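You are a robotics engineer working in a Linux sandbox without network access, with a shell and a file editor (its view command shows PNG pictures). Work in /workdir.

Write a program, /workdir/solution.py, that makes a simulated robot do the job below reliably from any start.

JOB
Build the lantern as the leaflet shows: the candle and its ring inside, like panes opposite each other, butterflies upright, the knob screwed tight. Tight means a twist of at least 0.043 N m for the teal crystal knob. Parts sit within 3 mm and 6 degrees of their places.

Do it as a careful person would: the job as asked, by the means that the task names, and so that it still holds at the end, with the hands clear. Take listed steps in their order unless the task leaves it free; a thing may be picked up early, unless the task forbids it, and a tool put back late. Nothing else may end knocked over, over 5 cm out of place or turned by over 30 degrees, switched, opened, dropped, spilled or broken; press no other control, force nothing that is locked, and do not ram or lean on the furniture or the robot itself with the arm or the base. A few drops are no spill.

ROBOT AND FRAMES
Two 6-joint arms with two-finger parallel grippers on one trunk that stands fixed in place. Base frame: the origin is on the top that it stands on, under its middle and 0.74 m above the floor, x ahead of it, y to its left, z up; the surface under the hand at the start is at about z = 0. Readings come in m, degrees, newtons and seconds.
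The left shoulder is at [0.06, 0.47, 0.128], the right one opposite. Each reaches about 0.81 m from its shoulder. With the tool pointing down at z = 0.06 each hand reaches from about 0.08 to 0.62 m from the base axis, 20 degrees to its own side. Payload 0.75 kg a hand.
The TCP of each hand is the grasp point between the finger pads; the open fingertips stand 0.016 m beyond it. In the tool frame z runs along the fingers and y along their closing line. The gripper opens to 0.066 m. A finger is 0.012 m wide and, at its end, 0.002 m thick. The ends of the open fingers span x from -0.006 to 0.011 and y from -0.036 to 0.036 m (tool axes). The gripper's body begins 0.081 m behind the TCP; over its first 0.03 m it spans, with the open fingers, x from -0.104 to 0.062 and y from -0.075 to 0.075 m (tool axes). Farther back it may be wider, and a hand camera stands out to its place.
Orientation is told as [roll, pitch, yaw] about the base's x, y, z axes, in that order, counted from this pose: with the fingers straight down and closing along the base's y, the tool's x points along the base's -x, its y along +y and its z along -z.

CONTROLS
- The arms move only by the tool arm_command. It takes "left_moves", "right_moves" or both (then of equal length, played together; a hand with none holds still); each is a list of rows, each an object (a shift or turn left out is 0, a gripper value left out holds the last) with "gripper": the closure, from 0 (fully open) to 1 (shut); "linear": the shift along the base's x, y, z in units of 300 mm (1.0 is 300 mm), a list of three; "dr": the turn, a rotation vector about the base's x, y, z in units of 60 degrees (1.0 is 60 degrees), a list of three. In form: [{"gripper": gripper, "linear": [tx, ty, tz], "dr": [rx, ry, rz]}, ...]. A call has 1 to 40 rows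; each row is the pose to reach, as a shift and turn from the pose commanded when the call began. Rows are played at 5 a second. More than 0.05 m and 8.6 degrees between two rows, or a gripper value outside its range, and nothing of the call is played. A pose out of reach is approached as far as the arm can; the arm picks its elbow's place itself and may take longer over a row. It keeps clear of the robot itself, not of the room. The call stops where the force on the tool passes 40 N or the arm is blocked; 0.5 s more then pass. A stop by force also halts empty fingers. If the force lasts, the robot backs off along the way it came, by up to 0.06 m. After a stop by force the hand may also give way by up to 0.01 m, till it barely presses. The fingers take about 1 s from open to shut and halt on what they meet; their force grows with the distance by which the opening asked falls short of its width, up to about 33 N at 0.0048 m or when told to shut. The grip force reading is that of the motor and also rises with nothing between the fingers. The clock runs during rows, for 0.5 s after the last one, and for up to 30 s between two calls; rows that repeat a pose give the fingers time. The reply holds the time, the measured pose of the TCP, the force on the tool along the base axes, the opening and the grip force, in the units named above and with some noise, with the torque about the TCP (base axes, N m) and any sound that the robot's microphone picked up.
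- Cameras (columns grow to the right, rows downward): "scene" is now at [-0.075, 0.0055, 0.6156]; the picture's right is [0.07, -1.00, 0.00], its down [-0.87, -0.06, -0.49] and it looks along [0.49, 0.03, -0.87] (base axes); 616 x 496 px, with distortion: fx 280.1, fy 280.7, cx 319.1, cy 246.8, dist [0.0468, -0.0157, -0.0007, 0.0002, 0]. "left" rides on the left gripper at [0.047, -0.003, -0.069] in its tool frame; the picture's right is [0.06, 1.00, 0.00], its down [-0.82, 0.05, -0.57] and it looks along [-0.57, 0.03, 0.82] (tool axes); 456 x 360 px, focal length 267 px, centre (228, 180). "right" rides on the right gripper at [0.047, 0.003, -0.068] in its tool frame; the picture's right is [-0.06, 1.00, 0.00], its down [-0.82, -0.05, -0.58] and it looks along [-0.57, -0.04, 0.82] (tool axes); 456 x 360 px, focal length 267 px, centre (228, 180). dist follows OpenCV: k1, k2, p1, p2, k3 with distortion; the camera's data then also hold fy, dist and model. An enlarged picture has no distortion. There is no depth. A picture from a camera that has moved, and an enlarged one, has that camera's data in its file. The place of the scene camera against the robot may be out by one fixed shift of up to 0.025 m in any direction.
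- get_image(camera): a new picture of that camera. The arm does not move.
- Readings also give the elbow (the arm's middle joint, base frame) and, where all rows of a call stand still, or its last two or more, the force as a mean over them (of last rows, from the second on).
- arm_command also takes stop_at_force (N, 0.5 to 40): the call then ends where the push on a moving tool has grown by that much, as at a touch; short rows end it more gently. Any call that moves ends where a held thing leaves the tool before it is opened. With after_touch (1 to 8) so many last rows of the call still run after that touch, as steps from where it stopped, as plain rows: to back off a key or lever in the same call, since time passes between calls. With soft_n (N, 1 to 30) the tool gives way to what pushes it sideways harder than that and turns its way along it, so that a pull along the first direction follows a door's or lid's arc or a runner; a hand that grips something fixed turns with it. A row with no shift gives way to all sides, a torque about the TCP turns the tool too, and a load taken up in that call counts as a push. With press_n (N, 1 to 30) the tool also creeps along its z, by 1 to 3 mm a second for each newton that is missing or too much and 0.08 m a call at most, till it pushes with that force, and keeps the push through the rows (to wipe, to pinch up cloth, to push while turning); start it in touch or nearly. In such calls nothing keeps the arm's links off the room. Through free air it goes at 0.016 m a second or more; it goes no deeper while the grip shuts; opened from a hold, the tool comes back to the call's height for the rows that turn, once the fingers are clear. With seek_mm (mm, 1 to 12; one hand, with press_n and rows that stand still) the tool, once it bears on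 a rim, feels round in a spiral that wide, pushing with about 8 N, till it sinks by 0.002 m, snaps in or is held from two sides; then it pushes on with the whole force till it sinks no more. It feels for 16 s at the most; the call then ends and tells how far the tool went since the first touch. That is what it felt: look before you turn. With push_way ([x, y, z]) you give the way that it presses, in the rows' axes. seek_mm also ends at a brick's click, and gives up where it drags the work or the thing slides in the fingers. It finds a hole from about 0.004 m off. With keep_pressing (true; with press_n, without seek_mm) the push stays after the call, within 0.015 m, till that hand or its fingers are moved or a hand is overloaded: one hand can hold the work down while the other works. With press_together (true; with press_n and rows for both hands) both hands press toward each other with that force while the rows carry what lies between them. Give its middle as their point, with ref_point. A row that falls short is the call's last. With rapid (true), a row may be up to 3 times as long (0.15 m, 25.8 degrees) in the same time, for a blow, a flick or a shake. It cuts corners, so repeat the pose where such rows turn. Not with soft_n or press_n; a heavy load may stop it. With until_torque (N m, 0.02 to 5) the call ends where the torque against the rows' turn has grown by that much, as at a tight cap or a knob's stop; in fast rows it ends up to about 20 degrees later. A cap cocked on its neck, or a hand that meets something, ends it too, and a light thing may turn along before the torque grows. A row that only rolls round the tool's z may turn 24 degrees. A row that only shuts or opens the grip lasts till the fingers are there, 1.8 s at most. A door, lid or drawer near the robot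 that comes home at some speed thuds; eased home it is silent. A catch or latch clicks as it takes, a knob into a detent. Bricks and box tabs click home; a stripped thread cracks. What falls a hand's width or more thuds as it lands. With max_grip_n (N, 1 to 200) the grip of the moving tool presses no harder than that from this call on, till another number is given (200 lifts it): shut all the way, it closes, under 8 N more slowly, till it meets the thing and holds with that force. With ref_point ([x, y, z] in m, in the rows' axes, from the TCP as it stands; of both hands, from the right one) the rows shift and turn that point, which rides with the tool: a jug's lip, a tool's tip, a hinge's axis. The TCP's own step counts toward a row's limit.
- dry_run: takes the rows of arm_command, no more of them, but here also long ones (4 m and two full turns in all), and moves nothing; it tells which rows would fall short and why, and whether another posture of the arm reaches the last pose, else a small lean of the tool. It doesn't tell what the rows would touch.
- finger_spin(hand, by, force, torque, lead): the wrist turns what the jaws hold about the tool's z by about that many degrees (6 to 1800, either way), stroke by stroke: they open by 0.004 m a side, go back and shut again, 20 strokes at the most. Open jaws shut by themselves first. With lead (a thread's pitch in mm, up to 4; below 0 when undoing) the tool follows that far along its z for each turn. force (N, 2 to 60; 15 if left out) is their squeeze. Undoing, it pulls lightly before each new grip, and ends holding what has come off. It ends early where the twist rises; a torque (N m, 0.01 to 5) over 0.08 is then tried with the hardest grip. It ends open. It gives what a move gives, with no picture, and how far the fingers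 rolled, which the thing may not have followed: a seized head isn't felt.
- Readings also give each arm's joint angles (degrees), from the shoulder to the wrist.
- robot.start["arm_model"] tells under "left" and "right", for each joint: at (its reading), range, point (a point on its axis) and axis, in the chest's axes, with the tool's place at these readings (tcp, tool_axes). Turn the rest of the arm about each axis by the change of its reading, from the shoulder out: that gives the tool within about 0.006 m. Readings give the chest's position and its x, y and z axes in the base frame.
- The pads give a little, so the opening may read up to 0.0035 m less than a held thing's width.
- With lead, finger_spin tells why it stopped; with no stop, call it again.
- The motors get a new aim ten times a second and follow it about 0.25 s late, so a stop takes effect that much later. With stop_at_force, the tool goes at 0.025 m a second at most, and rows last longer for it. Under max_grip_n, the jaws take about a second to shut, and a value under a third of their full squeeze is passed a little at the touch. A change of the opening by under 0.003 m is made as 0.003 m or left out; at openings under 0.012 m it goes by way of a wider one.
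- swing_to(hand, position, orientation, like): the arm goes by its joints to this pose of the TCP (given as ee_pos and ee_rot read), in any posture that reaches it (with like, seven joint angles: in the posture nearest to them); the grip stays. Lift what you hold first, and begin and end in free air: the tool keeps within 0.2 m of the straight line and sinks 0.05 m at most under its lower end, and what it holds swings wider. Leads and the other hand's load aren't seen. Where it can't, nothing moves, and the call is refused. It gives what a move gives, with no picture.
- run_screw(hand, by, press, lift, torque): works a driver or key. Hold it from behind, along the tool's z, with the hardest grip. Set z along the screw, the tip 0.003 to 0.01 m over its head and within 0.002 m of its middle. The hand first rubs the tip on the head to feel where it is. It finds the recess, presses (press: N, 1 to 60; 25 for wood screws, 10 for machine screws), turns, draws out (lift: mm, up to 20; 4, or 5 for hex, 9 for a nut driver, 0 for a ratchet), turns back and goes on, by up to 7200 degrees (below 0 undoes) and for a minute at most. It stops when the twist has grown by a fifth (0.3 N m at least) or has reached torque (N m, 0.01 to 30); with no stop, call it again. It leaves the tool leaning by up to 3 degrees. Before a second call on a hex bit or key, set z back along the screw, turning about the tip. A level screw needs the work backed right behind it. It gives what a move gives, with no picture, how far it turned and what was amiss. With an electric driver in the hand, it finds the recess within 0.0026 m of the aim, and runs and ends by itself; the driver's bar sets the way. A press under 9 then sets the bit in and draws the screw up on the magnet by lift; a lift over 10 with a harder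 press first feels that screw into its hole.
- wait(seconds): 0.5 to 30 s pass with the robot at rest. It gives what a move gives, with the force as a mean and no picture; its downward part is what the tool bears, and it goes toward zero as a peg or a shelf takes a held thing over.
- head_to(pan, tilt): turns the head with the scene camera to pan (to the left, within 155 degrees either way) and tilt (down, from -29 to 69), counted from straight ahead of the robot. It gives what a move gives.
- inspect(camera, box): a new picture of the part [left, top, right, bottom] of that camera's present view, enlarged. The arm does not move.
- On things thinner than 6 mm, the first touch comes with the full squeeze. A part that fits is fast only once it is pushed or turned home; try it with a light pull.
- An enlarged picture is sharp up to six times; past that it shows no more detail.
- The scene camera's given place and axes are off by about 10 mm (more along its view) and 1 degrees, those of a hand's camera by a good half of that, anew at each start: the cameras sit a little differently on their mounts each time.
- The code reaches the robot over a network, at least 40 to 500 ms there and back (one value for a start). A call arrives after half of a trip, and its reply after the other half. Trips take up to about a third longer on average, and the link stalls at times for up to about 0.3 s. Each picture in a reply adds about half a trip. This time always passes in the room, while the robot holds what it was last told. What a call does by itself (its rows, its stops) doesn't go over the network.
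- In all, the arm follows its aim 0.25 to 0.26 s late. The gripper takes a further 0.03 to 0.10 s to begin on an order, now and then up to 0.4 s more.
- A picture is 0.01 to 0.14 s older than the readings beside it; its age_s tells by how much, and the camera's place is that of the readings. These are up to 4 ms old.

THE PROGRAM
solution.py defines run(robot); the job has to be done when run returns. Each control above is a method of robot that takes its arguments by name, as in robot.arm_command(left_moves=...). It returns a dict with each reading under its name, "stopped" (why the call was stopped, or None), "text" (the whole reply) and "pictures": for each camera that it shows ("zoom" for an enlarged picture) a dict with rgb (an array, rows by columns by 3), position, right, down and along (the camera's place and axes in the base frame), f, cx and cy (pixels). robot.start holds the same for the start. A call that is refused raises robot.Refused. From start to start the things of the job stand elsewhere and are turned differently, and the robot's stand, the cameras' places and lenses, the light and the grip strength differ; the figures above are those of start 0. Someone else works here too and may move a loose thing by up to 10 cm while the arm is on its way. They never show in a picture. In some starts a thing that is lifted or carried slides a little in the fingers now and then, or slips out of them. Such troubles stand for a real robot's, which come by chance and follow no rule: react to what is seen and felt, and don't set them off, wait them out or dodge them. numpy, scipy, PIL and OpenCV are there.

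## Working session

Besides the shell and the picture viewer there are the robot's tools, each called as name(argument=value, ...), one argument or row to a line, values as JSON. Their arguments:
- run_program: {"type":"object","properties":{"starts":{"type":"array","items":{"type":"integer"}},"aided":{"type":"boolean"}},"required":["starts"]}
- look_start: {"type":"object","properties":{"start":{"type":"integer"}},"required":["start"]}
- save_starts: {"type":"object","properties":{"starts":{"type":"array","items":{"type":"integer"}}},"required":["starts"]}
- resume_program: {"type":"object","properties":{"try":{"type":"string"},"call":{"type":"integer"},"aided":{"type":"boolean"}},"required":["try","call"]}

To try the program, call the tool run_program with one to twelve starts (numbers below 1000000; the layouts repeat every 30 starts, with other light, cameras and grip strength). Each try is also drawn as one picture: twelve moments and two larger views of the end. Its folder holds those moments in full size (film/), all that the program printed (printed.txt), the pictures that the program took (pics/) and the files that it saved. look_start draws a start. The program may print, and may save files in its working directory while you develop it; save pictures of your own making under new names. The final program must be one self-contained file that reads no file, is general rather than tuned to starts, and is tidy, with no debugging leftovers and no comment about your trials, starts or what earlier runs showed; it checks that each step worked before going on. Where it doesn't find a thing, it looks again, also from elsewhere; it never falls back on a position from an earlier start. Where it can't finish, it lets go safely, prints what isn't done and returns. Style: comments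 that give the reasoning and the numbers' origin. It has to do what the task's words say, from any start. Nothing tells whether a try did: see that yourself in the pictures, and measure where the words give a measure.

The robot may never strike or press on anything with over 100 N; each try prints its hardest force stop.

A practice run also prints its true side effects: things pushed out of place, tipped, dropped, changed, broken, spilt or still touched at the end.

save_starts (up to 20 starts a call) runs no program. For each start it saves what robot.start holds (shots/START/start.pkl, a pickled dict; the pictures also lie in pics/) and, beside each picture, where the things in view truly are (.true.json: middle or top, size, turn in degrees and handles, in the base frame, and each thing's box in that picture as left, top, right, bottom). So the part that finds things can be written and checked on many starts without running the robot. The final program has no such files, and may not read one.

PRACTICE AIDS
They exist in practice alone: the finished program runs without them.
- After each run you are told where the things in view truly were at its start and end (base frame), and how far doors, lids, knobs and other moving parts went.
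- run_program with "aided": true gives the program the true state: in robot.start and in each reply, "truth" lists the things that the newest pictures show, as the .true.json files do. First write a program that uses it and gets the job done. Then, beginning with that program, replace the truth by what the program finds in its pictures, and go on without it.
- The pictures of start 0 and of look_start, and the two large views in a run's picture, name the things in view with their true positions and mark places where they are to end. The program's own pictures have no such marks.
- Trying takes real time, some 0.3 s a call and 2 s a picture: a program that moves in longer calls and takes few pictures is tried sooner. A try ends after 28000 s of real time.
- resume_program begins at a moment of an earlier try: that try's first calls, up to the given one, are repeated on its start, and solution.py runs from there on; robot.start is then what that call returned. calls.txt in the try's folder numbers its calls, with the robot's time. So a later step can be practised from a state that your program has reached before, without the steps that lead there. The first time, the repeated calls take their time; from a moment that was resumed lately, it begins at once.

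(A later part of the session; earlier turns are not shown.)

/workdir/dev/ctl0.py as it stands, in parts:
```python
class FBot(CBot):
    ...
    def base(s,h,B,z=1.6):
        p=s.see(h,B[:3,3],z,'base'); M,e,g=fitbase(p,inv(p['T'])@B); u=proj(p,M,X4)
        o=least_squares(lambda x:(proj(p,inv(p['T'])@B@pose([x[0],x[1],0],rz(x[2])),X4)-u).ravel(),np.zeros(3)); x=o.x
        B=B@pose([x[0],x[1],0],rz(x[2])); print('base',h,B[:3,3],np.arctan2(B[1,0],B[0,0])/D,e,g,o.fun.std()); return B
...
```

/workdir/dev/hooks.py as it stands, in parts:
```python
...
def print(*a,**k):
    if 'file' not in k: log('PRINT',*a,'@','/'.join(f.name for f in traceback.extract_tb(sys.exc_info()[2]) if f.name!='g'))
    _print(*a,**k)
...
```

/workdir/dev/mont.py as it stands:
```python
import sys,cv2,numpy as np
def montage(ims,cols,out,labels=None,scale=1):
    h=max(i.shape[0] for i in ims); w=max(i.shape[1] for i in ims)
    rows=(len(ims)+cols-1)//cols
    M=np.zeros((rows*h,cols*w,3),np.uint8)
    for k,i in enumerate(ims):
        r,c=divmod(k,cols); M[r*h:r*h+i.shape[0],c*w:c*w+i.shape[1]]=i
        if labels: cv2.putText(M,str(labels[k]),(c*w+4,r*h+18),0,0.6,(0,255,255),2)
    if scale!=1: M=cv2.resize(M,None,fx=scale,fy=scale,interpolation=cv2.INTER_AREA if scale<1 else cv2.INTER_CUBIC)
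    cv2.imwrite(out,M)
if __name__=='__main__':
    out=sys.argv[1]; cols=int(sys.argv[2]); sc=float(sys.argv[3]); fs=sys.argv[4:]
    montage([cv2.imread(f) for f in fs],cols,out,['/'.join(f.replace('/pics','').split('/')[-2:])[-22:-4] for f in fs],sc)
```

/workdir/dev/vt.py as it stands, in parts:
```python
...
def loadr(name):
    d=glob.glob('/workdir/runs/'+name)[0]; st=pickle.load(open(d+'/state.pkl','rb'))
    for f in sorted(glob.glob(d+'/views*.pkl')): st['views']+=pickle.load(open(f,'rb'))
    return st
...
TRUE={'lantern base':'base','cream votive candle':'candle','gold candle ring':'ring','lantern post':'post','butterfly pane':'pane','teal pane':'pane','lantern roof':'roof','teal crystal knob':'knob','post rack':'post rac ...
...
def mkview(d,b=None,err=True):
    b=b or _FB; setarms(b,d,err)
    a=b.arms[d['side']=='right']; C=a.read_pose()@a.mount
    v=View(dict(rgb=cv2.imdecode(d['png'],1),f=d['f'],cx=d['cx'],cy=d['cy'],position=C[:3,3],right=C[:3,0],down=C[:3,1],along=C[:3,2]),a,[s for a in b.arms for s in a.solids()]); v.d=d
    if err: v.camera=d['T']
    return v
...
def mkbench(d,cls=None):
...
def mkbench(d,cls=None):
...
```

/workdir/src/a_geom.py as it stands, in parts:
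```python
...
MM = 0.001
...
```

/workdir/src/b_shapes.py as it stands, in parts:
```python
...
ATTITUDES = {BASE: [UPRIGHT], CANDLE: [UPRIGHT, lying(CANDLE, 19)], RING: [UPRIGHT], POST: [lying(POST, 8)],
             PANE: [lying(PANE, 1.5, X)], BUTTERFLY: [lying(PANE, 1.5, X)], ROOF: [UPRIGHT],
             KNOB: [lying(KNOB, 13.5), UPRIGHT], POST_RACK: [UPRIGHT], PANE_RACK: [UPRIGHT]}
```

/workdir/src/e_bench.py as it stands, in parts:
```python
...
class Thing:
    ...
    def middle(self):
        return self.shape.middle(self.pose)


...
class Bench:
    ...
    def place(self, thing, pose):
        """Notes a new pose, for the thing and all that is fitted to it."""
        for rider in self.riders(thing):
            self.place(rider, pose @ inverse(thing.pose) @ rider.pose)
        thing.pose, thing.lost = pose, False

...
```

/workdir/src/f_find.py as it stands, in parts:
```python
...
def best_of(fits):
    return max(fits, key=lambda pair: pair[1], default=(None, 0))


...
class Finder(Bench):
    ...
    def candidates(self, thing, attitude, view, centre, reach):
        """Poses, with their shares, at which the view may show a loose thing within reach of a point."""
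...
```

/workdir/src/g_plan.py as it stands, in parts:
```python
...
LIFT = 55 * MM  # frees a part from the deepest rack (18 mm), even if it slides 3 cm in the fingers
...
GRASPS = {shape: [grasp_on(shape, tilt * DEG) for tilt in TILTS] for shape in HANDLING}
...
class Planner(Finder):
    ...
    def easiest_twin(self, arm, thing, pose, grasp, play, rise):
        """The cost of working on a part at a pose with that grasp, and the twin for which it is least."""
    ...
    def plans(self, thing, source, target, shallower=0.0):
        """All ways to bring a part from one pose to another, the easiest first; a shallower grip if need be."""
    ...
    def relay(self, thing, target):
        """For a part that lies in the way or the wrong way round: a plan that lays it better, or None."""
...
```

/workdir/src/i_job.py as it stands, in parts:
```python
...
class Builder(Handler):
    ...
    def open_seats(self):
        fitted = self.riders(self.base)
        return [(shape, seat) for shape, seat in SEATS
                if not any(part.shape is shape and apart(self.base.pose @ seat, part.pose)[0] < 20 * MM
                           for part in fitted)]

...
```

run_program(
  starts=[109,120,121,122,123,124,125,126,127,128],
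  aided=true,
)

```text
start 109: the program ran to its end; ended at 1375 s after 646 calls; force stops 0; side effects: none; picture: runs/041_start109/film.png
truly, at the start (base frame, m): lantern base middle [0.237, -0.015, 0.021], turned 94.0 degrees; cream votive candle middle [0.115, 0.16, 0.045], turned -105.0 degrees; gold candle ring middle [0.096, 0.004, 0.014], turned -177.0 degrees; lantern post middle [0.201, 0.09, 0.082], turned -90.0 degrees; butterfly pane middle [0.199, -0.19, 0.066], turned -90.0 degrees; lantern post middle [0.249, 0.09, 0.082], turned -90.0 degrees; teal pane middle [0.295, -0.19, 0.066], turned -90.0 degrees; lantern post middle [0.297, 0.09, 0.082], turned -90.0 degrees; butterfly pane middle [0.247, -0.19, 0.066], turned -90.0 degrees; lantern post middle [0.345, 0.09, 0.082], turned -90.0 degrees; teal pane middle [0.343, -0.19, 0.066], turned -90.0 degrees; lantern roof middle [0.282, 0.249, 0.033], turned 82.0 degrees; teal crystal knob middle [0.278, -0.29, 0.022], turned 4.0 degrees; leaflet middle [0.49, -0.035, 0.133], turned -90.0 degrees; post rack middle [0.273, 0.09, 0.019], turned -90.0 degrees; pane rack middle [0.273, -0.19, 0.02], turned -90.0 degrees
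truly, at the end (base frame, m): lantern base middle [0.269, -0.042, 0.021], turned 105.0 degrees; lantern post middle [0.238, -0.096, 0.079], turned -76.0 degrees; butterfly pane middle [0.226, -0.054, 0.08], turned -75.0 degrees; lantern post middle [0.323, -0.073, 0.079], turned -166.0 degrees; teal pane middle [0.257, 0.001, 0.08], turned -165.0 degrees; lantern post middle [0.215, -0.011, 0.079], turned -166.0 degrees; lantern post middle [0.3, 0.012, 0.079], turned -165.0 degrees; teal pane middle [0.279, -0.085, 0.08], turned -165.0 degrees; lantern roof middle [0.269, -0.042, 0.159], turned 15.0 degrees; teal crystal knob middle [0.269, -0.042, 0.191], turned -74.0 degrees; pane rack middle [0.273, -0.19, 0.02], turned -90.0 degrees; post rack middle [0.273, 0.09, 0.019], turned -90.0 degrees; green project board middle [0.223, -0.035, 0.004], turned -90.0 degrees; leaflet middle [0.49, -0.035, 0.133], turned -90.0 degrees
The lantern is built and its knob is tight.

start 120: the program ran to its end; ended at 1560 s after 682 calls; force stops 0; side effects: none; picture: runs/041_start120/film.png
truly, at the start (base frame, m): lantern base middle [0.418, -0.017, 0.021], turned 2.0 degrees; cream votive candle middle [0.205, 0.137, 0.045], turned -117.0 degrees; gold candle ring middle [0.165, -0.215, 0.014], turned 45.0 degrees; lantern post middle [0.301, 0.09, 0.082], turned -90.0 degrees; butterfly pane middle [0.299, -0.19, 0.066], turned -90.0 degrees; lantern post middle [0.349, 0.09, 0.082], turned -90.0 degrees; teal pane middle [0.395, -0.19, 0.066], turned -90.0 degrees; lantern post middle [0.397, 0.09, 0.082], turned -90.0 degrees; butterfly pane middle [0.347, -0.19, 0.066], turned -90.0 degrees; lantern post middle [0.445, 0.09, 0.082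], turned -90.0 degrees; teal pane middle [0.443, -0.19, 0.066], turned -90.0 degrees; lantern roof middle [0.365, 0.233, 0.033], turned -126.0 degrees; teal crystal knob middle [0.338, -0.324, 0.022], turned -18.0 degrees; post rack middle [0.373, 0.09, 0.019], turned -90.0 degrees; green project board middle [0.323, -0.035, 0.004], turned -90.0 degrees; pane rack middle [0.373, -0.19, 0.02], turned -90.0 degrees
truly, at the end (base frame, m): lantern base middle [0.272, -0.039, 0.021], turned -76.0 degrees; lantern post middle [0.24, -0.093, 0.079], turned -76.0 degrees; butterfly pane middle [0.261, 0.004, 0.08], turned -166.0 degrees; lantern post middle [0.326, -0.072, 0.079], turned -167.0 degrees; teal pane middle [0.315, -0.028, 0.08], turned -76.0 degrees; lantern post middle [0.305, 0.014, 0.079], turned -166.0 degrees; butterfly pane middle [0.283, -0.082, 0.08], turned -165.0 degrees; lantern post middle [0.219, -0.007, 0.079], turned -165.0 degrees; teal pane middle [0.229, -0.05, 0.08], turned -75.0 degrees; lantern roof middle [0.272, -0.039, 0.159], turned -76.0 degrees; teal crystal knob middle [0.272, -0.039, 0.191], turned -30.0 degrees; pane rack middle [0.372, -0.19, 0.02], turned -90.0 degrees; post rack middle [0.372, 0.091, 0.019], turned -90.0 degrees; green project board middle [0.323, -0.035, 0.004], turned -90.0 degrees
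Trying again, as the left arm lost it (injected, row 5).
Trying again, as the left arm lost it (injected, row 2).
Trying again, as the right arm lost it (injected, row 2).
The lantern is built and its knob is tight.

start 121: the program ran to its end; ended at 913 s after 459 calls; force stops 0; side effects: none; picture: runs/041_start121/film.png
truly, at the start (base frame, m): lantern base middle [0.247, -0.047, 0.021], turned -43.0 degrees; cream votive candle middle [0.096, 0.1, 0.045], turned -79.0 degrees; gold candle ring middle [0.102, -0.108, 0.014], turned 4.0 degrees; lantern post middle [0.201, 0.09, 0.082], turned -90.0 degrees; butterfly pane middle [0.199, -0.19, 0.066], turned -90.0 degrees; lantern post middle [0.249, 0.09, 0.082], turned -90.0 degrees; teal pane middle [0.295, -0.19, 0.066], turned -90.0 degrees; lantern post middle [0.297, 0.09, 0.082], turned -90.0 degrees; butterfly pane middle [0.247, -0.19, 0.066], turned -90.0 degrees; lantern post middle [0.345, 0.09, 0.082], turned -90.0 degrees; teal pane middle [0.343, -0.19, 0.066], turned -90.0 degrees; lantern roof middle [0.247, 0.281, 0.033], turned -23.0 degrees; teal crystal knob middle [0.223, -0.278, 0.022], turned -45.0 degrees; post rack middle [0.273, 0.09, 0.019], turned -90.0 degrees; leaflet middle [0.49, -0.035, 0.133], turned -90.0 degrees; green project board middle [0.223, -0.035, 0.004], turned -90.0 degrees
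truly, at the end (base frame, m): lantern base middle [0.26, -0.045, 0.021], turned 13.0 degrees; cream votive candle middle [0.259, -0.045, 0.064], turned -85.0 degrees; gold candle ring middle [0.259, -0.046, 0.04], turned -16.0 degrees; lantern post middle [0.313, -0.078, 0.079], turned -78.0 degrees; butterfly pane middle [0.199, -0.19, 0.066], turned -90.0 degrees; lantern post middle [0.274, 0.002, 0.036], turned -155.0 degrees; teal pane middle [0.295, -0.19, 0.066], turned -90.0 degrees; lantern post middle [0.207, -0.012, 0.079], turned -167.0 degrees; butterfly pane middle [0.247, -0.19, 0.066], turned -90.0 degrees; lantern post middle [0.293, 0.007, 0.079], turned -167.0 degrees; teal pane middle [0.343, -0.19, 0.066], turned -90.0 degrees; lantern roof middle [0.247, 0.281, 0.033], turned -23.0 degrees; teal crystal knob middle [0.144, -0.328, 0.022], turned -69.0 degrees; pane rack middle [0.273, -0.19, 0.02], turned -90.0 degrees; post rack middle [0.272, 0.09, 0.019], turned -89.0 degrees; green project board middle [0.223, -0.035, 0.004], turned -90.0 degrees
Trying again, as the left arm lost it (injected, row 5).
Trying again, as no arm can bring the post to its place.
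Trying again, as no arm can bring the post to its place.
Trying again, as no arm can bring the post to its place.
Trying again, as no arm can bring the post to its place.
Trying again, as no arm can bring the post to its place.
Trying again, as no arm can bring the post to its place.
Trying again, as no arm can bring the post to its place.
Trying again, as no arm can bring the post to its place.
Giving up, as no arm can bring the post to its place. Not fitted: post, butterfly pane, butterfly pane, teal pane, teal pane, roof, knob. The knob is not tight.

start 122: the program ran to its end; ended at 713 s after 325 calls; force stops 0; side effects: none; picture: runs/041_start122/film.png
truly, at the start (base frame, m): lantern base middle [0.245, -0.033, 0.021], turned 150.0 degrees; cream votive candle middle [0.077, 0.131, 0.045], turned -152.0 degrees; gold candle ring middle [0.108, -0.21, 0.014], turned 157.0 degrees; lantern post middle [0.201, 0.09, 0.082], turned -90.0 degrees; butterfly pane middle [0.199, -0.19, 0.066], turned -90.0 degrees; lantern post middle [0.249, 0.09, 0.082], turned -90.0 degrees; teal pane middle [0.295, -0.19, 0.066], turned -90.0 degrees; lantern post middle [0.297, 0.09, 0.082], turned -90.0 degrees; butterfly pane middle [0.247, -0.19, 0.066], turned -90.0 degrees; lantern post middle [0.345, 0.09, 0.082], turned -90.0 degrees; teal pane middle [0.343, -0.19, 0.066], turned -90.0 degrees; lantern roof middle [0.211, 0.247, 0.033], turned 102.0 degrees; teal crystal knob middle [0.265, -0.287, 0.022], turned -62.0 degrees; leaflet middle [0.49, -0.035, 0.133], turned -90.0 degrees; post rack middle [0.273, 0.09, 0.019], turned -90.0 degrees; green project board middle [0.223, -0.035, 0.004], turned -90.0 degrees
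truly, at the end (base frame, m): lantern base middle [0.268, -0.038, 0.021], turned -167.0 degrees; cream votive candle middle [0.269, -0.038, 0.064], turned -78.0 degrees; gold candle ring middle [0.269, -0.038, 0.04], turned -161.0 degrees; lantern post middle [0.215, -0.005, 0.079], turned -75.0 degrees; butterfly pane middle [0.199, -0.19, 0.066], turned -90.0 degrees; lantern post middle [0.321, -0.07, 0.079], turned -166.0 degrees; teal pane middle [0.295, -0.19, 0.066], turned -90.0 degrees; lantern post middle [0.208, 0.059, 0.038], turned -89.0 degrees; butterfly pane middle [0.247, -0.19, 0.066], turned -90.0 degrees; lantern post middle [0.301, 0.015, 0.079], turned -166.0 degrees; teal pane middle [0.343, -0.19, 0.066], turned -90.0 degrees; lantern roof middle [0.211, 0.247, 0.033], turned 102.0 degrees; teal crystal knob middle [0.265, -0.287, 0.022], turned -62.0 degrees; pane rack middle [0.273, -0.19, 0.02], turned -90.0 degrees; post rack middle [0.273, 0.09, 0.019], turned -89.0 degrees; green project board middle [0.223, -0.035, 0.004], turned -90.0 degrees
Trying again, as the left arm lost it (injected, row 6).
Trying again, as no arm can bring the post to its place.
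Trying again, as no arm can bring the post to its place.
Trying again, as no arm can bring the post to its place.
Trying again, as no arm can bring the post to its place.
Trying again, as no arm can bring the post to its place.
Trying again, as no arm can bring the post to its place.
Trying again, as no arm can bring the post to its place.
Giving up, as no arm can bring the post to its place. Not fitted: post, butterfly pane, butterfly pane, teal pane, teal pane, roof, knob. The knob is not tight.

start 123: the program ran to its end; ended at 1460 s after 635 calls; force stops 0; side effects: none; picture: runs/041_start123/film.png
truly, at the start (base frame, m): lantern base middle [0.253, -0.034, 0.021], turned -92.0 degrees; cream votive candle middle [0.165, 0.183, 0.045], turned 66.0 degrees; gold candle ring middle [0.101, -0.055, 0.014], turned 170.0 degrees; lantern post middle [0.201, 0.09, 0.082], turned -90.0 degrees; butterfly pane middle [0.199, -0.19, 0.066], turned -90.0 degrees; lantern post middle [0.249, 0.09, 0.082], turned -90.0 degrees; teal pane middle [0.295, -0.19, 0.066], turned -90.0 degrees; lantern post middle [0.297, 0.09, 0.082], turned -90.0 degrees; butterfly pane middle [0.247, -0.19, 0.066], turned -90.0 degrees; lantern post middle [0.345, 0.09, 0.082], turned -90.0 degrees; teal pane middle [0.343, -0.19, 0.066], turned -90.0 degrees; lantern roof middle [0.273, 0.207, 0.033], turned -90.0 degrees; post rack middle [0.273, 0.09, 0.019], turned -90.0 degrees; green project board middle [0.223, -0.035, 0.004], turned -90.0 degrees; leaflet middle [0.497, -0.023, 0.133], turned -90.0 degrees; pane rack middle [0.273, -0.19, 0.02], turned -90.0 degrees
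truly, at the end (base frame, m): lantern base middle [0.271, -0.042, 0.021], turned -75.0 degrees; cream votive candle middle [0.271, -0.043, 0.064], turned 118.0 degrees; gold candle ring middle [0.271, -0.043, 0.04], turned -26.0 degrees; lantern post middle [0.239, -0.096, 0.079], turned -75.0 degrees; butterfly pane middle [0.228, -0.052, 0.08], turned -75.0 degrees; lantern post middle [0.325, -0.074, 0.079], turned -166.0 degrees; teal pane middle [0.26, 0.001, 0.08], turned -166.0 degrees; lantern post middle [0.217, -0.01, 0.079], turned -75.0 degrees; butterfly pane middle [0.314, -0.031, 0.08], turned -75.0 degrees; lantern post middle [0.303, 0.012, 0.079], turned -165.0 degrees; teal pane middle [0.282, -0.085, 0.08], turned -166.0 degrees; lantern roof middle [0.297, 0.083, 0.055], turned -85.0 degrees; pane rack middle [0.273, -0.19, 0.02], turned -90.0 degrees; post rack middle [0.273, 0.09, 0.019], turned -89.0 degrees; green project board middle [0.223, -0.035, 0.004], turned -90.0 degrees; leaflet middle [0.497, -0.023, 0.133], turned -90.0 degrees
Trying again, as the left arm lost it (injected, row 2).
Trying again, as the left arm lost it (injected, row 6).
Trying again, as the base and its parts are not as they were.
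Trying again, as the base and its parts are not as they were.
Trying again, as the base and its parts are not as they were.
Trying again, as the base and its parts are not as they were.
Trying again, as the base and its parts are not as they were.
Trying again, as the base and its parts are not as they were.
Trying again, as the base and its parts are not as they were.
Giving up, as the base and its parts are not as they were. Not fitted: roof, knob. The knob is not tight.

start 124: the program ran to its end; ended at 1707 s after 759 calls; force stops 0; side effects: none; picture: runs/041_start124/film.png
truly, at the start (base frame, m): lantern base middle [0.287, -0.057, 0.021], turned -168.0 degrees; cream votive candle middle [0.001, 0.1, 0.037], turned 22.0 degrees; gold candle ring middle [0.104, -0.048, 0.014], turned -153.0 degrees; lantern post middle [0.201, 0.09, 0.082], turned -90.0 degrees; butterfly pane middle [0.199, -0.19, 0.066], turned -90.0 degrees; lantern post middle [0.249, 0.09, 0.082], turned -90.0 degrees; teal pane middle [0.295, -0.19, 0.066], turned -90.0 degrees; lantern post middle [0.297, 0.09, 0.082], turned -90.0 degrees; butterfly pane middle [0.247, -0.19, 0.066], turned -90.0 degrees; lantern post middle [0.345, 0.09, 0.082], turned -90.0 degrees; teal pane middle [0.343, -0.19, 0.066], turned -90.0 degrees; lantern roof middle [0.347, 0.27, 0.033], turned -129.0 degrees; teal crystal knob middle [0.231, -0.325, 0.022], turned -87.0 degrees; post rack middle [0.273, 0.09, 0.019], turned -90.0 degrees; green project board middle [0.223, -0.035, 0.004], turned -90.0 degrees; leaflet middle [0.49, -0.035, 0.133], turned -90.0 degrees
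truly, at the end (base frame, m): lantern base middle [0.26, -0.038, 0.021], turned -165.0 degrees; lantern post middle [0.229, -0.092, 0.079], turned -165.0 degrees; lantern post middle [0.206, -0.007, 0.079], turned -166.0 degrees; teal pane middle [0.248, 0.005, 0.08], turned -165.0 degrees; lantern post middle [0.291, 0.016, 0.079], turned -166.0 degrees; butterfly pane middle [0.217, -0.05, 0.08], turned -75.0 degrees; teal pane middle [0.271, -0.08, 0.08], turned -165.0 degrees; lantern roof middle [0.26, -0.038, 0.159], turned 106.0 degrees; teal crystal knob middle [0.26, -0.038, 0.191], turned -164.0 degrees; pane rack middle [0.273, -0.19, 0.02], turned -90.0 degrees; post rack middle [0.273, 0.091, 0.019], turned -90.0 degrees; green project board middle [0.223, -0.035, 0.004], turned -90.0 degrees; leaflet middle [0.49, -0.035, 0.133], turned -90.0 degrees
Trying again, as the left arm lost it (injected, row 7).
Trying again, as the left arm lost it (injected, row 7).
Trying again, as the right arm lost it (injected, row 6).
The lantern is built and its knob is tight.

start 125: the program ran to its end; ended at 858 s after 409 calls; force stops 0; side effects: none; picture: runs/041_start125/film.png
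truly, at the start (base frame, m): lantern base middle [0.346, -0.035, 0.021], turned -42.0 degrees; cream votive candle middle [0.145, 0.094, 0.045], turned 103.0 degrees; gold candle ring middle [0.12, -0.191, 0.014], turned 120.0 degrees; lantern post middle [0.251, 0.09, 0.082], turned -90.0 degrees; butterfly pane middle [0.249, -0.19, 0.066], turned -90.0 degrees; lantern post middle [0.299, 0.09, 0.082], turned -90.0 degrees; teal pane middle [0.345, -0.19, 0.066], turned -90.0 degrees; lantern post middle [0.347, 0.09, 0.082], turned -90.0 degrees; butterfly pane middle [0.297, -0.19, 0.066], turned -90.0 degrees; lantern post middle [0.395, 0.09, 0.082], turned -90.0 degrees; teal pane middle [0.393, -0.19, 0.066], turned -90.0 degrees; lantern roof middle [0.295, 0.237, 0.033], turned 71.0 degrees; teal crystal knob middle [0.226, -0.378, 0.013], turned -52.0 degrees; post rack middle [0.323, 0.09, 0.019], turned -90.0 degrees; green project board middle [0.273, -0.035, 0.004], turned -90.0 degrees; leaflet middle [0.54, -0.035, 0.133], turned -90.0 degrees
truly, at the end (base frame, m): lantern base middle [0.266, -0.041, 0.021], turned 13.0 degrees; cream votive candle middle [0.266, -0.041, 0.064], turned 74.0 degrees; gold candle ring middle [0.266, -0.041, 0.04], turned 57.0 degrees; lantern post middle [0.214, -0.008, 0.079], turned -77.0 degrees; butterfly pane middle [0.249, -0.19, 0.066], turned -90.0 degrees; lantern post middle [0.206, 0.075, 0.032], turned -91.0 degrees; teal pane middle [0.345, -0.19, 0.066], turned -90.0 degrees; lantern post middle [0.3, 0.012, 0.079], turned -166.0 degrees; butterfly pane middle [0.297, -0.19, 0.066], turned -90.0 degrees; lantern post middle [0.319, -0.074, 0.079], turned -79.0 degrees; teal pane middle [0.393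, -0.19, 0.066], turned -90.0 degrees; lantern roof middle [0.294, 0.237, 0.033], turned 71.0 degrees; teal crystal knob middle [0.226, -0.378, 0.013], turned -52.0 degrees; pane rack middle [0.323, -0.19, 0.02], turned -90.0 degrees; post rack middle [0.322, 0.091, 0.019], turned -90.0 degrees; green project board middle [0.272, -0.035, 0.004], turned -90.0 degrees
Trying again, as the left arm lost it (injected, row 5).
Trying again, as no arm can bring the post to its place.
Trying again, as no arm can bring the post to its place.
Trying again, as no arm can bring the post to its place.
Trying again, as no arm can bring the post to its place.
Trying again, as no arm can bring the post to its place.
Trying again, as no arm can bring the post to its place.
Trying again, as no arm can bring the post to its place.
Trying again, as no arm can bring the post to its place.
Giving up, as no arm can bring the post to its place. Not fitted: post, butterfly pane, butterfly pane, teal pane, teal pane, roof, knob. The knob is not tight.

start 126: the program ran to its end; ended at 786 s after 390 calls; force stops 0; side effects: none; picture: runs/041_start126/film.png
truly, at the start (base frame, m): lantern base middle [0.301, -0.018, 0.021], turned -96.0 degrees; cream votive candle middle [0.143, 0.113, 0.045], turned -9.0 degrees; gold candle ring middle [0.145, -0.045, 0.014], turned -23.0 degrees; lantern post middle [0.201, 0.09, 0.082], turned -90.0 degrees; butterfly pane middle [0.199, -0.19, 0.066], turned -90.0 degrees; lantern post middle [0.249, 0.09, 0.082], turned -90.0 degrees; teal pane middle [0.295, -0.19, 0.066], turned -90.0 degrees; lantern post middle [0.297, 0.09, 0.082], turned -90.0 degrees; butterfly pane middle [0.247, -0.19, 0.066], turned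 -90.0 degrees; lantern post middle [0.345, 0.09, 0.082], turned -90.0 degrees; teal pane middle [0.343, -0.19, 0.066], turned -90.0 degrees; lantern roof middle [0.262, 0.301, 0.032], turned 165.0 degrees; teal crystal knob middle [0.144, -0.26, 0.022], turned -130.0 degrees; leaflet middle [0.499, 0.067, 0.133], turned -90.0 degrees; post rack middle [0.273, 0.09, 0.019], turned -90.0 degrees; pane rack middle [0.273, -0.19, 0.02], turned -90.0 degrees
truly, at the end (base frame, m): lantern base middle [0.272, -0.041, 0.021], turned -76.0 degrees; cream votive candle middle [0.272, -0.042, 0.064], turned -47.0 degrees; gold candle ring middle [0.272, -0.042, 0.04], turned -33.0 degrees; lantern post middle [0.219, -0.009, 0.079], turned -76.0 degrees; butterfly pane middle [0.199, -0.19, 0.066], turned -90.0 degrees; lantern post middle [0.325, -0.074, 0.079], turned -166.0 degrees; teal pane middle [0.295, -0.19, 0.066], turned -90.0 degrees; lantern post middle [0.304, 0.012, 0.079], turned -166.0 degrees; butterfly pane middle [0.247, -0.19, 0.066], turned -90.0 degrees; lantern post middle [0.373, -0.007, 0.016], turned -155.0 degrees; teal pane middle [0.343, -0.19, 0.066], turned -90.0 degrees; lantern roof middle [0.262, 0.301, 0.032], turned 165.0 degrees; teal crystal knob middle [0.144, -0.26, 0.022], turned -130.0 degrees; pane rack middle [0.273, -0.19, 0.02], turned -90.0 degrees; post rack middle [0.272, 0.092, 0.019], turned -90.0 degrees; leaflet middle [0.5, 0.067, 0.133], turned -90.0 degrees
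Trying again, as the left arm lost it (injected, row 7).
Trying again, as no arm can bring the post to its place.
Trying again, as no arm can bring the post to its place.
Trying again, as no arm can bring the post to its place.
Trying again, as no arm can bring the post to its place.
Trying again, as no arm can bring the post to its place.
Trying again, as no arm can bring the post to its place.
Trying again, as no arm can bring the post to its place.
Trying again, as no arm can bring the post to its place.
Giving up, as no arm can bring the post to its place. Not fitted: post, butterfly pane, butterfly pane, teal pane, teal pane, roof, knob. The knob is not tight.

start 127: the program ran to its end; ended at 943 s after 453 calls; force stops 0; side effects: none; picture: runs/041_start127/film.png
truly, at the start (base frame, m): lantern base middle [0.352, -0.04, 0.021], turned -66.0 degrees; cream votive candle middle [0.17, 0.186, 0.045], turned -141.0 degrees; gold candle ring middle [0.135, -0.165, 0.014], turned -43.0 degrees; lantern post middle [0.251, 0.09, 0.082], turned -90.0 degrees; butterfly pane middle [0.249, -0.19, 0.066], turned -90.0 degrees; lantern post middle [0.299, 0.09, 0.082], turned -90.0 degrees; teal pane middle [0.345, -0.19, 0.066], turned -90.0 degrees; lantern post middle [0.347, 0.09, 0.082], turned -90.0 degrees; butterfly pane middle [0.297, -0.19, 0.066], turned -90.0 degrees; lantern post middle [0.395, 0.09, 0.082], turned -90.0 degrees; teal pane middle [0.393, -0.19, 0.066], turned -90.0 degrees; lantern roof middle [0.279, 0.283, 0.033], turned 13.0 degrees; teal crystal knob middle [0.138, -0.343, 0.022], turned -69.0 degrees; post rack middle [0.323, 0.09, 0.019], turned -90.0 degrees; pane rack middle [0.323, -0.19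, 0.02], turned -90.0 degrees; leaflet middle [0.541, -0.026, 0.133], turned -90.0 degrees
truly, at the end (base frame, m): lantern base middle [0.265, -0.044, 0.021], turned 12.0 degrees; cream votive candle middle [0.266, -0.044, 0.064], turned -180.0 degrees; gold candle ring middle [0.266, -0.043, 0.04], turned -76.0 degrees; lantern post middle [0.317, -0.078, 0.079], turned -78.0 degrees; butterfly pane middle [0.249, -0.19, 0.066], turned -90.0 degrees; lantern post middle [0.299, 0.008, 0.079], turned -167.0 degrees; teal pane middle [0.345, -0.19, 0.066], turned -90.0 degrees; lantern post middle [0.338, -0.016, 0.016], turned 168.0 degrees; butterfly pane middle [0.297, -0.19, 0.066], turned -90.0 degrees; lantern post middle [0.214, -0.01, 0.079], turned -77.0 degrees; teal pane middle [0.393, -0.19, 0.066], turned -90.0 degrees; lantern roof middle [0.279, 0.283, 0.033], turned 13.0 degrees; teal crystal knob middle [0.138, -0.344, 0.022], turned -70.0 degrees; pane rack middle [0.323, -0.19, 0.02], turned -90.0 degrees; post rack middle [0.321, 0.089, 0.019], turned -90.0 degrees; green project board middle [0.273, -0.035, 0.004], turned -90.0 degrees
Trying again, as the left arm lost it (injected, row 7).
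Trying again, as the post does not go in.
Trying again, as no arm can bring the post to its place.
Trying again, as no arm can bring the post to its place.
Trying again, as no arm can bring the post to its place.
Trying again, as no arm can bring the post to its place.
Trying again, as no arm can bring the post to its place.
Trying again, as no arm can bring the post to its place.
Trying again, as no arm can bring the post to its place.
Trying again, as no arm can bring the post to its place.
Giving up, as no arm can bring the post to its place. Not fitted: post, butterfly pane, butterfly pane, teal pane, teal pane, roof, knob. The knob is not tight.

start 128: the program ran to its end; ended at 326 s after 135 calls; force stops 0; side effects: none; picture: runs/041_start128/film.png
truly, at the start (base frame, m): lantern base middle [0.314, -0.042, 0.021], turned 136.0 degrees; cream votive candle middle [0.093, 0.05, 0.037], turned -55.0 degrees; gold candle ring middle [0.153, -0.194, 0.014], turned -153.0 degrees; lantern post middle [0.251, 0.09, 0.082], turned -90.0 degrees; butterfly pane middle [0.249, -0.19, 0.066], turned -90.0 degrees; lantern post middle [0.299, 0.09, 0.082], turned -90.0 degrees; teal pane middle [0.345, -0.19, 0.066], turned -90.0 degrees; lantern post middle [0.347, 0.09, 0.082], turned -90.0 degrees; butterfly pane middle [0.297, -0.19, 0.066], turned -90.0 degrees; lantern post middle [0.395, 0.09, 0.082], turned -90.0 degrees; teal pane middle [0.393, -0.19, 0.066], turned -90.0 degrees; lantern roof middle [0.348, 0.272, 0.033], turned 36.0 degrees; teal crystal knob middle [0.262, -0.304, 0.022], turned -104.0 degrees; post rack middle [0.323, 0.09, 0.019], turned -90.0 degrees; pane rack middle [0.323, -0.19, 0.02], turned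 -90.0 degrees; leaflet middle [0.54, -0.035, 0.133], turned -90.0 degrees
truly, at the end (base frame, m): lantern base middle [0.267, -0.043, 0.021], turned -168.0 degrees; cream votive candle middle [0.058, 0.049, 0.019], turned -93.0 degrees; gold candle ring middle [0.153, -0.194, 0.014], turned -153.0 degrees; lantern post middle [0.251, 0.09, 0.082], turned -90.0 degrees; butterfly pane middle [0.249, -0.19, 0.066], turned -90.0 degrees; lantern post middle [0.299, 0.09, 0.082], turned -90.0 degrees; teal pane middle [0.345, -0.19, 0.066], turned -90.0 degrees; lantern post middle [0.347, 0.09, 0.082], turned -90.0 degrees; butterfly pane middle [0.297, -0.19, 0.066], turned -90.0 degrees; lantern post middle [0.395, 0.09, 0.082], turned -90.0 degrees; teal pane middle [0.393, -0.19, 0.066], turned -90.0 degrees; lantern roof middle [0.348, 0.272, 0.033], turned 36.0 degrees; teal crystal knob middle [0.262, -0.304, 0.022], turned -104.0 degrees; pane rack middle [0.323, -0.19, 0.02], turned -90.0 degrees; post rack middle [0.323, 0.09, 0.019], turned -90.0 degrees; green project board middle [0.273, -0.035, 0.004], turned -90.0 degrees
Trying again, as the left arm lost it (injected, row 3).
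Trying again, as no arm can bring the candle to its place.
Trying again, as no arm can bring the candle to its place.
Trying again, as no arm can bring the candle to its place.
Trying again, as no arm can bring the candle to its place.
Trying again, as no arm can bring the candle to its place.
Trying again, as no arm can bring the candle to its place.
Trying again, as no arm can bring the candle to its place.
Giving up, as no arm can bring the candle to its place. Not fitted: candle, ring, post, post, post, post, butterfly pane, butterfly pane, teal pane, teal pane, roof, knob. The knob is not tight.
```

```bash
cd /workdir; for s in 120 121 122 123 124 125 126 127 128; do echo "--- $s"; grep -E "confirm|stands_at.*False|injected" runs/041_start$s/log.txt | tail -n +5 | cut -c1-110 | sed 's/  */ /g' | head -9; done
```

```text
--- 120
 116 271 239 PRINT Trying again, as the left arm lost it (injected, row 5). @ persist/advance/insert/travel
 126 300 253 stands_at candle False 0.24 0.1 0.3 1.5 | 0.2 1.7 7.5 13.5s
 139 332 272 confirm candle (209.6 71.8 44.7) t0.1 TRUE(4.4 -0.8 0.3) t0 v48 10.9s
 515 1132 1044 PRINT Trying again, as the left arm lost it (injected, row 2). @ persist/advance/insert/travel
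 526 1155 1059 confirm roof (363.5 212.6 33.3) t0.2 TRUE(4.5 0.4 -0.3) t0 v109 6.9s
 570 1245 1143 PRINT Trying again, as the right arm lost it (injected, row 2). @ persist/advance/insert/trave
 581 1267 1157 confirm knob (335.1 -302.9 21.4) t90.0 TRUE(4.9 -0.1 0.6) t90 v120 6.4s
--- 121
 365 691 632 PRINT Trying again, as the left arm lost it (injected, row 5). @ persist/advance/insert/travel
 377 722 649 stands_at post False 0.20 0.5 0.9 2.2 | 0.5 0.0 -3.7 15.9s
 388 744 663 confirm post (207.1 305.1 15.9) t89.1 TRUE(-6.1 -214.1 66.1) t0 v77 5.9s
--- 122
 307 636 560 PRINT Trying again, as the left arm lost it (injected, row 6). @ persist/advance/insert/travel
 324 679 586 confirm post (205.7 55.8 38.6) t90.0 TRUE(2.3 3.2 -0.6) t85 v72 10.2s
--- 123
 264 593 507 PRINT Trying again, as the left arm lost it (injected, row 2). @ persist/advance/insert/travel
 513 1113 1040 PRINT Trying again, as the left arm lost it (injected, row 6). @ persist/advance/insert/travel
 533 1166 1076 confirm base (264.9 -40.8 21.2) t0.3 TRUE(6.1 -1.2 -0.2) t0 v103 19.5s
 552 1222 1113 confirm base (264.7 -40.9 20.8) t0.2 TRUE(6.3 -1.1 0.2) t0 v110 19.4s
 571 1276 1149 confirm base (265.2 -40.5 20.8) t0.2 TRUE(5.8 -1.5 0.2) t0 v117 20.1s
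 590 1331 1186 confirm base (264.9 -40.9 20.9) t0.2 TRUE(6.1 -1.1 0.1) t0 v124 20.0s
 609 1386 1222 confirm base (265.0 -40.8 20.9) t0.2 TRUE(6.0 -1.2 0.1) t0 v131 19.4s
 629 1442 1257 confirm base (265.0 -40.7 20.9) t0.2 TRUE(6.0 -1.3 0.1) t0 v138 18.5s
--- 124
 122 296 228 PRINT Trying again, as the left arm lost it (injected, row 7). @ persist/advance/insert/travel
 133 319 244 confirm candle (134.8 191.1 27.6) t89.9 TRUE(-5.8 2.9 -0.6) t90 v44 7.8s
 593 1290 1237 PRINT Trying again, as the left arm lost it (injected, row 7). @ persist/advance/insert/travel
 604 1314 1251 confirm roof (359.4 210.6 33.5) t0.2 TRUE(-5.4 4.4 -0.5) t0 v115 6.3s
 647 1404 1324 PRINT Trying again, as the right arm lost it (injected, row 6). @ persist/advance/insert/trave
 659 1433 1341 confirm knob (260.5 -285.8 20.9) t77.6 TRUE(-2.5 3.8 0.1) t79 v126 6.8s
--- 125
 300 573 509 PRINT Trying again, as the left arm lost it (injected, row 5). @ persist/advance/insert/travel
 311 600 523 stands_at post False 0.18 -0.7 0.3 -0.9 | 0.1 0.5 3.6 14.3s
 320 626 537 stands_at post False 0.17 -0.8 0.7 0.2 | 0.9 0.2 -7.9 13.6s
 339 673 565 confirm post False v75 18.5s
 376 758 623 confirm post (450.0 -50.3 8.0) t90.0 TRUE(-131.0 -23.7 71.0) t0 v91 22.3s
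--- 126
 193 370 336 PRINT Trying again, as the left arm lost it (injected, row 7). @ persist/advance/insert/travel
 204 396 349 stands_at post False 0.09 1.3 0.9 3.0 | 0.2 -0.9 6.4 12.5s
 213 422 361 stands_at post False 0.28 0.7 0.7 2.4 | -0.1 -0.2 -18.8 12.6s
 226 453 380 confirm post (368.2 -6.1 16.0) t90.0 TRUE(4.8 -0.9 -0.0) t90 v61 10.9s
--- 127
 189 400 338 PRINT Trying again, as the left arm lost it (injected, row 7). @ persist/advance/insert/travel
 200 429 352 stands_at post False 0.15 -0.1 0.7 -0.5 | 0.5 0.1 0.6 13.2s
 209 453 364 stands_at post False 0.27 -0.2 0.3 0.1 | 0.3 0.4 -10.5 12.1s
 223 488 383 confirm post (338.5 -13.7 15.9) t89.2 TRUE(-0.5 -2.3 0.1) t90 v61 11.3s
--- 128
 113 244 214 PRINT Trying again, as the left arm lost it (injected, row 3). @ persist/advance/insert/travel
 133 289 241 confirm candle (57.6 52.1 18.8) t90.0 TRUE(0.4 -3.1 0.2) t90 v46 18.0s
```

```bash
cd /workdir && cat dev/sh2.py; n=$(grep -m1 injected runs/041_start127/log.txt | awk '{print $1}'); dev/L 041_start127 $n $((n+75)) | head -50
```

```text
exec(open('/workdir/dev/vt.py').read())
ims=[]
for a in sys.argv[1:]:
    if '_' in a: st=loadr(a); continue
    d=st['views'][int(a)]; b=mkbench(d); v=mkview(d,b); v.hide(b.solids())
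    ims.append(draw(v,[(t.shape,t.pose,RED) for t in b.things[1:] if t.pose is not None and not any(t is a.load for a in b.arms)],crop=False,n=340)[36:-36])
while len(ims)%4: ims.append(ims[0]*0)
cv2.imwrite('/tmp/a.png',np.vstack([np.hstack(ims[i:i+4]) for i in range(0,len(ims),4)]))
189 PRINT Trying again, as the left arm lost it (injected, row 7). @ persist/advance/insert/travel/follow/move
193 register v51 0.62 0.2 0.2 0.3 | 0.2 0 0 az -25
196 register v52 0.64 0.4 -0.3 0.3 | -0.3 -0.1 0.1 az 87
199 register v53 0.65 0.4 0.7 -0.6 | 0.2 -0.3 -0.1 az 174
200 stands_at post False 0.15 -0.1 0.7 -0.5 | 0.5 0.1 0.6
202 register v54 0.51 0.7 0.4 0.2 | 0.1 0.2 0 az -88
205 register v55 0.63 1.1 0.8 0.9 | 0 0.1 -0.1 az 126
208 register v56 0.53 0.8 0.7 0.4 | 0 0.1 -0.1 az -176
209 stands_at post False 0.27 -0.2 0.3 0.1 | 0.3 0.4 -10.5
223 confirm post (338.5 -13.7 15.9) t89.2 TRUE(-0.5 -2.3 0.1) t90 v61
223 == post left cost 0.07 tilt 17 from (298.4 92.0 16.9) to (298.7 10.3 14.1) q [-60 23 82 -5 58 22]
225 eye_up v62 0.84 -0.2 0 -0.2 | 0 0 0 TRUE(0.8 -2.0 0.3) t0
227 line_up True -1.6 0 3.4 | 0.1 -0.1 0.1
230 picked -0.7 -0.6 -0.1 | -0.1 -0.2 0 open 14.9
234 register v63 0.84 -0.2 1.2 0.1 | 0 0.2 0 az -44
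236 register v64 0.87 0.5 1.2 -0.1 | 0.2 0.1 0 az -90
236 gauge 0.57 -1.8 5.4 -28.5 | 7.8 1.4 -0.6 TRUE(-0.5 -0.2 -0.9) t6
244 line_up True 0.4 -0.4 4.4 | 0.1 0 0.3
247 lower -1 2.8 -6.3 13.7 | -1.2 -0.5 0.4
247 enter post False
250 register v65 0.83 -0.5 1.3 0 | 0 0.2 0 az -44
252 register v66 0.88 0.9 1.2 0.2 | 0.1 0.1 0 az -90
252 gauge 0.73 -2.9 5.9 -29.3 | 10.0 2.3 0.3 TRUE(-0.3 -0.2 -1.1) t1
258 line_up True 0.4 0.1 4.6 | -0.1 -0.2 0.2
261 lower -1 2.6 -4.7 13.3 | -1.1 -0.6 0.4
261 enter post False
264 register v67 0.82 -0.5 1.4 -0.3 | 0 0.2 0 az -44
```

```bash
cd /workdir && dev/L 041_start127 264 460 | grep -v register | head -60; python3 dev/sh2.py 041_start127 63 64 65 66 041_start123 97 104 103 99
```

```text
266 gauge 0.67 -3.2 10.7 -29.6 | 12.4 2.7 0.8 TRUE(0.4 -1.0 -0.4) t0
270 line_up True 0.3 -0.3 3.8 | 0 0.1 -0.1
272 lower -1 1.3 -2.9 13.2 | -0.6 -0.3 0.3
272 enter post False
277 gauge 0.64 -3.6 14.2 -30.0 | 14.7 2.9 0.5 TRUE(0.2 -3.1 -0.8) t1
281 line_up True 0 -0.1 3.7 | -0.1 -0.1 0.1
284 lower -1 1.2 -5.3 13.4 | -1.3 -0.4 0.3
284 enter post False
289 gauge 0.76 -4.8 11.1 -30.6 | 14.1 3.7 0.5 TRUE(0.8 -0.1 -0.7) t2
293 line_up True -0.3 0.2 4.7 | 0 0.1 -0.2
296 lower -1 1.6 -5.7 13.5 | -1.1 -0.2 0.1
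296 enter post False
301 gauge 0.62 -3.1 11.6 -31.0 | 14.6 2.8 0 TRUE(-0.9 1.8 -0.5) t1
315 line_up True 0.9 -0.1 4.9 | 0 -0.1 0
318 lower -1 2.4 -4.3 13.0 | -1.0 -0.4 0.5
318 enter post False
319 PRINT Trying again, as the post does not go in. @ persist/advance/insert
325 gauge 0.69 -3.2 8.1 0.3 | 3.9 1.4 -0.1 TRUE(0.1 0.7 -0.9) t4
331 line_up True -0.4 -0.3 4.0 | -0.1 -0.1 0
336 lower -1 0.1 -0.9 0.1 | -0.1 -0.2 -0.1
337 gauge 0.71 0.1 0.4 0.1 | 0.3 0 0.4 TRUE(0 0.7 -1.0) t0
337 seen_off [0.2 0.6 0.3]
337 enter post True
341 stands_at post True 0.56 0.6 -1.8 -0.3 | -0.6 -0.3 12.6
341 == post right cost 0.34 tilt 35 from (250.2 91.8 16.7) to (316.8 -75.8 14.1) q [ 45 13 102 35 50 -84]
344 eye_up v79 0.87 0.1 0.1 -0.4 | 0.2 -0.1 0 TRUE(0.7 -2.1 0.7) t0
346 line_up True 0.5 -2.7 3.4 | 0 0 0.1
349 picked 1.8 -0.7 0.6 | -0.3 -0.2 -0.2 open 15.2
354 gauge 0.70 -0.4 -0.3 0.2 | -0.6 0.1 -0.3 TRUE(0.2 -0.2 -0.9) t0
360 line_up True -0.2 0.1 4.4 | 0 0 -0.1
363 lower -1 0.5 2.3 11.3 | 0.6 0 -0.4
363 enter post False
368 gauge 0.72 -1.0 -2.0 0.6 | -1.8 0.4 -0.8 TRUE(-0.2 -0.4 -0.7) t1
372 line_up True -0.3 -0.1 3.5 | 0.1 0 0.3
377 lower -1 -0.1 0 0.3 | 0.1 0.1 -0.3
378 gauge 0.73 0.1 0.1 0.2 | -0.5 -0.4 0.1 TRUE(0.3 -0.6 -1.3) t0
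378 seen_off [0.5 0.1 0.5]
378 enter post True
382 stands_at post True 0.72 0 0.3 0.6 | -0.6 -0.2 7.9
382 == post left cost 0.06 tilt 17 from (394.3 92.2 16.4) to (212.6 -7.8 14.1) q [-71 19 87 -1 55 10]
384 eye_up v86 0.84 0 -1.0 0.2 | -0.3 0 0.5 TRUE(-0.2 -2.1 0.5) t0
386 line_up True -0.3 1.3 2.8 | -0.1 0.2 -0.2
389 picked -0.4 0.3 0.6 | -0.2 -0.1 0.2 open 15.4
396 gauge 0.82 -1.9 0.4 0.4 | 0 0.6 -0.3 TRUE(0.5 -0.2 -0.4) t1
402 line_up True 0.2 0 3.6 | 0 -0.1 0
405 lower -1 0.1 -0.3 9.6 | -0.5 -0.1 0.1
405 enter post False
412 gauge 0.83 -1.9 0.8 0.1 | 0.2 0.7 0.1 TRUE(0.6 0.4 -0.6) t0
425 line_up True -0.7 -0.6 4.9 | -0.1 0.2 0.1
428 lower -1 1.1 -5.0 12.6 | -1.1 -0.2 0.1
428 enter post False
435 gauge 0.83 -2.7 3.2 0.4 | 2.0 1.2 0.4 TRUE(1.1 0.7 -1.2) t1
441 line_up True 0.3 0.3 3.7 | -0.1 -0.1 0
446 lower -1 0.1 -0.4 0 | -0.2 -0.1 0
447 gauge 0.81 -0.4 0.1 0.4 | 1.0 0.2 0.9 TRUE(0.7 1.4 -1.1) t0
447 seen_off [0.4 0.5 0.9]
447 enter post True
451 stands_at post True 0.73 0.3 0.1 0 | 0.5 -0.2 -2.5
451 PRINT Trying again, as no arm can bring the post to its place. @ persist/advance/fetch/lay_anew
451 PRINT Trying again, as no arm can bring the post to its place. @ persist/advance/fetch/lay_anew
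```

View /tmp/a.png

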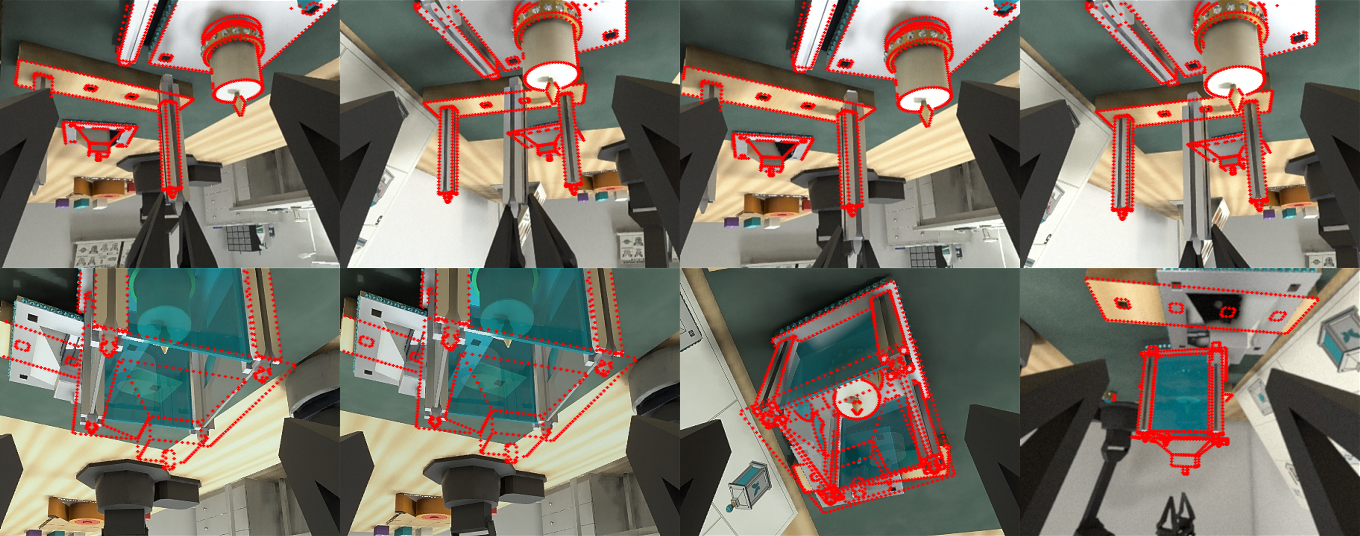

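```bash
cd /workdir && cat > dev/t_fallen.py <<'E'
exec(open('/workdir/dev/vt.py').read())
CASES={'122':('post',72),'126':('post',61),'127':('post',61),'128':('candle',46),'121':('post',77),'125':('post',75)}
def case(s):
    name,vi=CASES[s]; st=loadr('041_start'+s); d=st['views'][vi]; b=mkbench(d)
    p=next(t for t in b.things if t.name==name and t.lost)
    tr=[t for e in st['views'][vi-5:vi+1] for t in e['truth'] or [] if TRUE.get(t['name'])==name and t['tilt']>30][-1]
    return st,b,p,tr,vi
if __name__=='__main__':
  for s in sys.argv[1:]:
    st,b,p,tr,vi=case(s)
    fits=[]
    for d in st['views'][vi-4:vi+1]:
        v=mkview(d,b); fits+=b.candidates(p,ATTITUDES[p.shape][-1],v,np.array(tr['centre']),0)
    pose,share=best_of(fits)
    print(s,tr['centre'],tr['yaw'],tr['tilt'],'found',None if pose is None else (p.shape.middle(pose)*1e3,pose[:3,2],round(share,2)))
    if pose is None: continue
    b.place(p,pose); T=b.base.pose@b.open_seats()[0][1]
    ok=[(a.side[0],k,round(c,1)) for a in b.arms for k,g in enumerate(GRASPS[p.shape]) for c in [b.easiest_twin(a,p,pose,g,11*MM,LIFT)[0]] if c<9]
    print('   picks',len(ok),[(a,k,float(c)) for a,k,c in sorted(ok,key=lambda x:x[2])[:6]])
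    t=time.time(); r=b.relay(p,T); print('   direct',len(b.plans(p,pose,T)),'relay',r and (r.arm.side,r.choice,round(r.cost,1),p.shape.middle(r.target)),'%.0fs'%(time.time()-t),flush=True)
E
(python3 dev/t_fallen.py 122 126 127 > /tmp/f1.txt 2>&1 &); python3 dev/t_fallen.py 128 121 125; sleep 20; cat /tmp/f1.txt; python3 dev/sh2.py 041_start121 73 74 041_start125 69 70 041_start122 71 041_start126 60 041_start127 60 041_start128 45
```

```text
128 [0.058, 0.049, 0.019] -93.0 90 found (array([56.28, 53.14, 18.88]), array([-1.  ,  0.05, -0.  ]), np.float64(0.89))
   picks 0 []
   direct 0 relay None 45s
121 [0.274, 0.002, 0.036] -155.0 90 found (array([279.98,   2.92,  35.38]), array([ 0.43, -0.9 ,  0.  ]), np.float64(0.76))
   picks 0 []
   direct 0 relay None 6s
125 [0.206, 0.074, 0.032] -92.0 107 found (array([210.29,  74.23,  38.04]), array([ 1.  , -0.05,  0.05]), np.float64(0.61))
   picks 0 []
   direct 0 relay None 6s
122 [0.208, 0.059, 0.038] -89.0 85 found (array([205.13,  55.74,  38.47]), array([-0.46,  0.89,  0.  ]), np.float64(0.8))
   picks 0 []
   direct 0 relay None 7s
126 [0.373, -0.007, 0.016] -155.0 90 found (array([372.05, -10.14,  15.79]), array([ 0.44, -0.9 , -0.05]), np.float64(0.87))
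   picks 0 []
   direct 0 relay None 6s
127 [0.338, -0.016, 0.016] -179.0 90 found (array([338.66, -14.53,  16.  ]), array([ 0.21, -0.98, -0.  ]), np.float64(0.84))
   picks 0 []
   direct 0 relay None 6s
```

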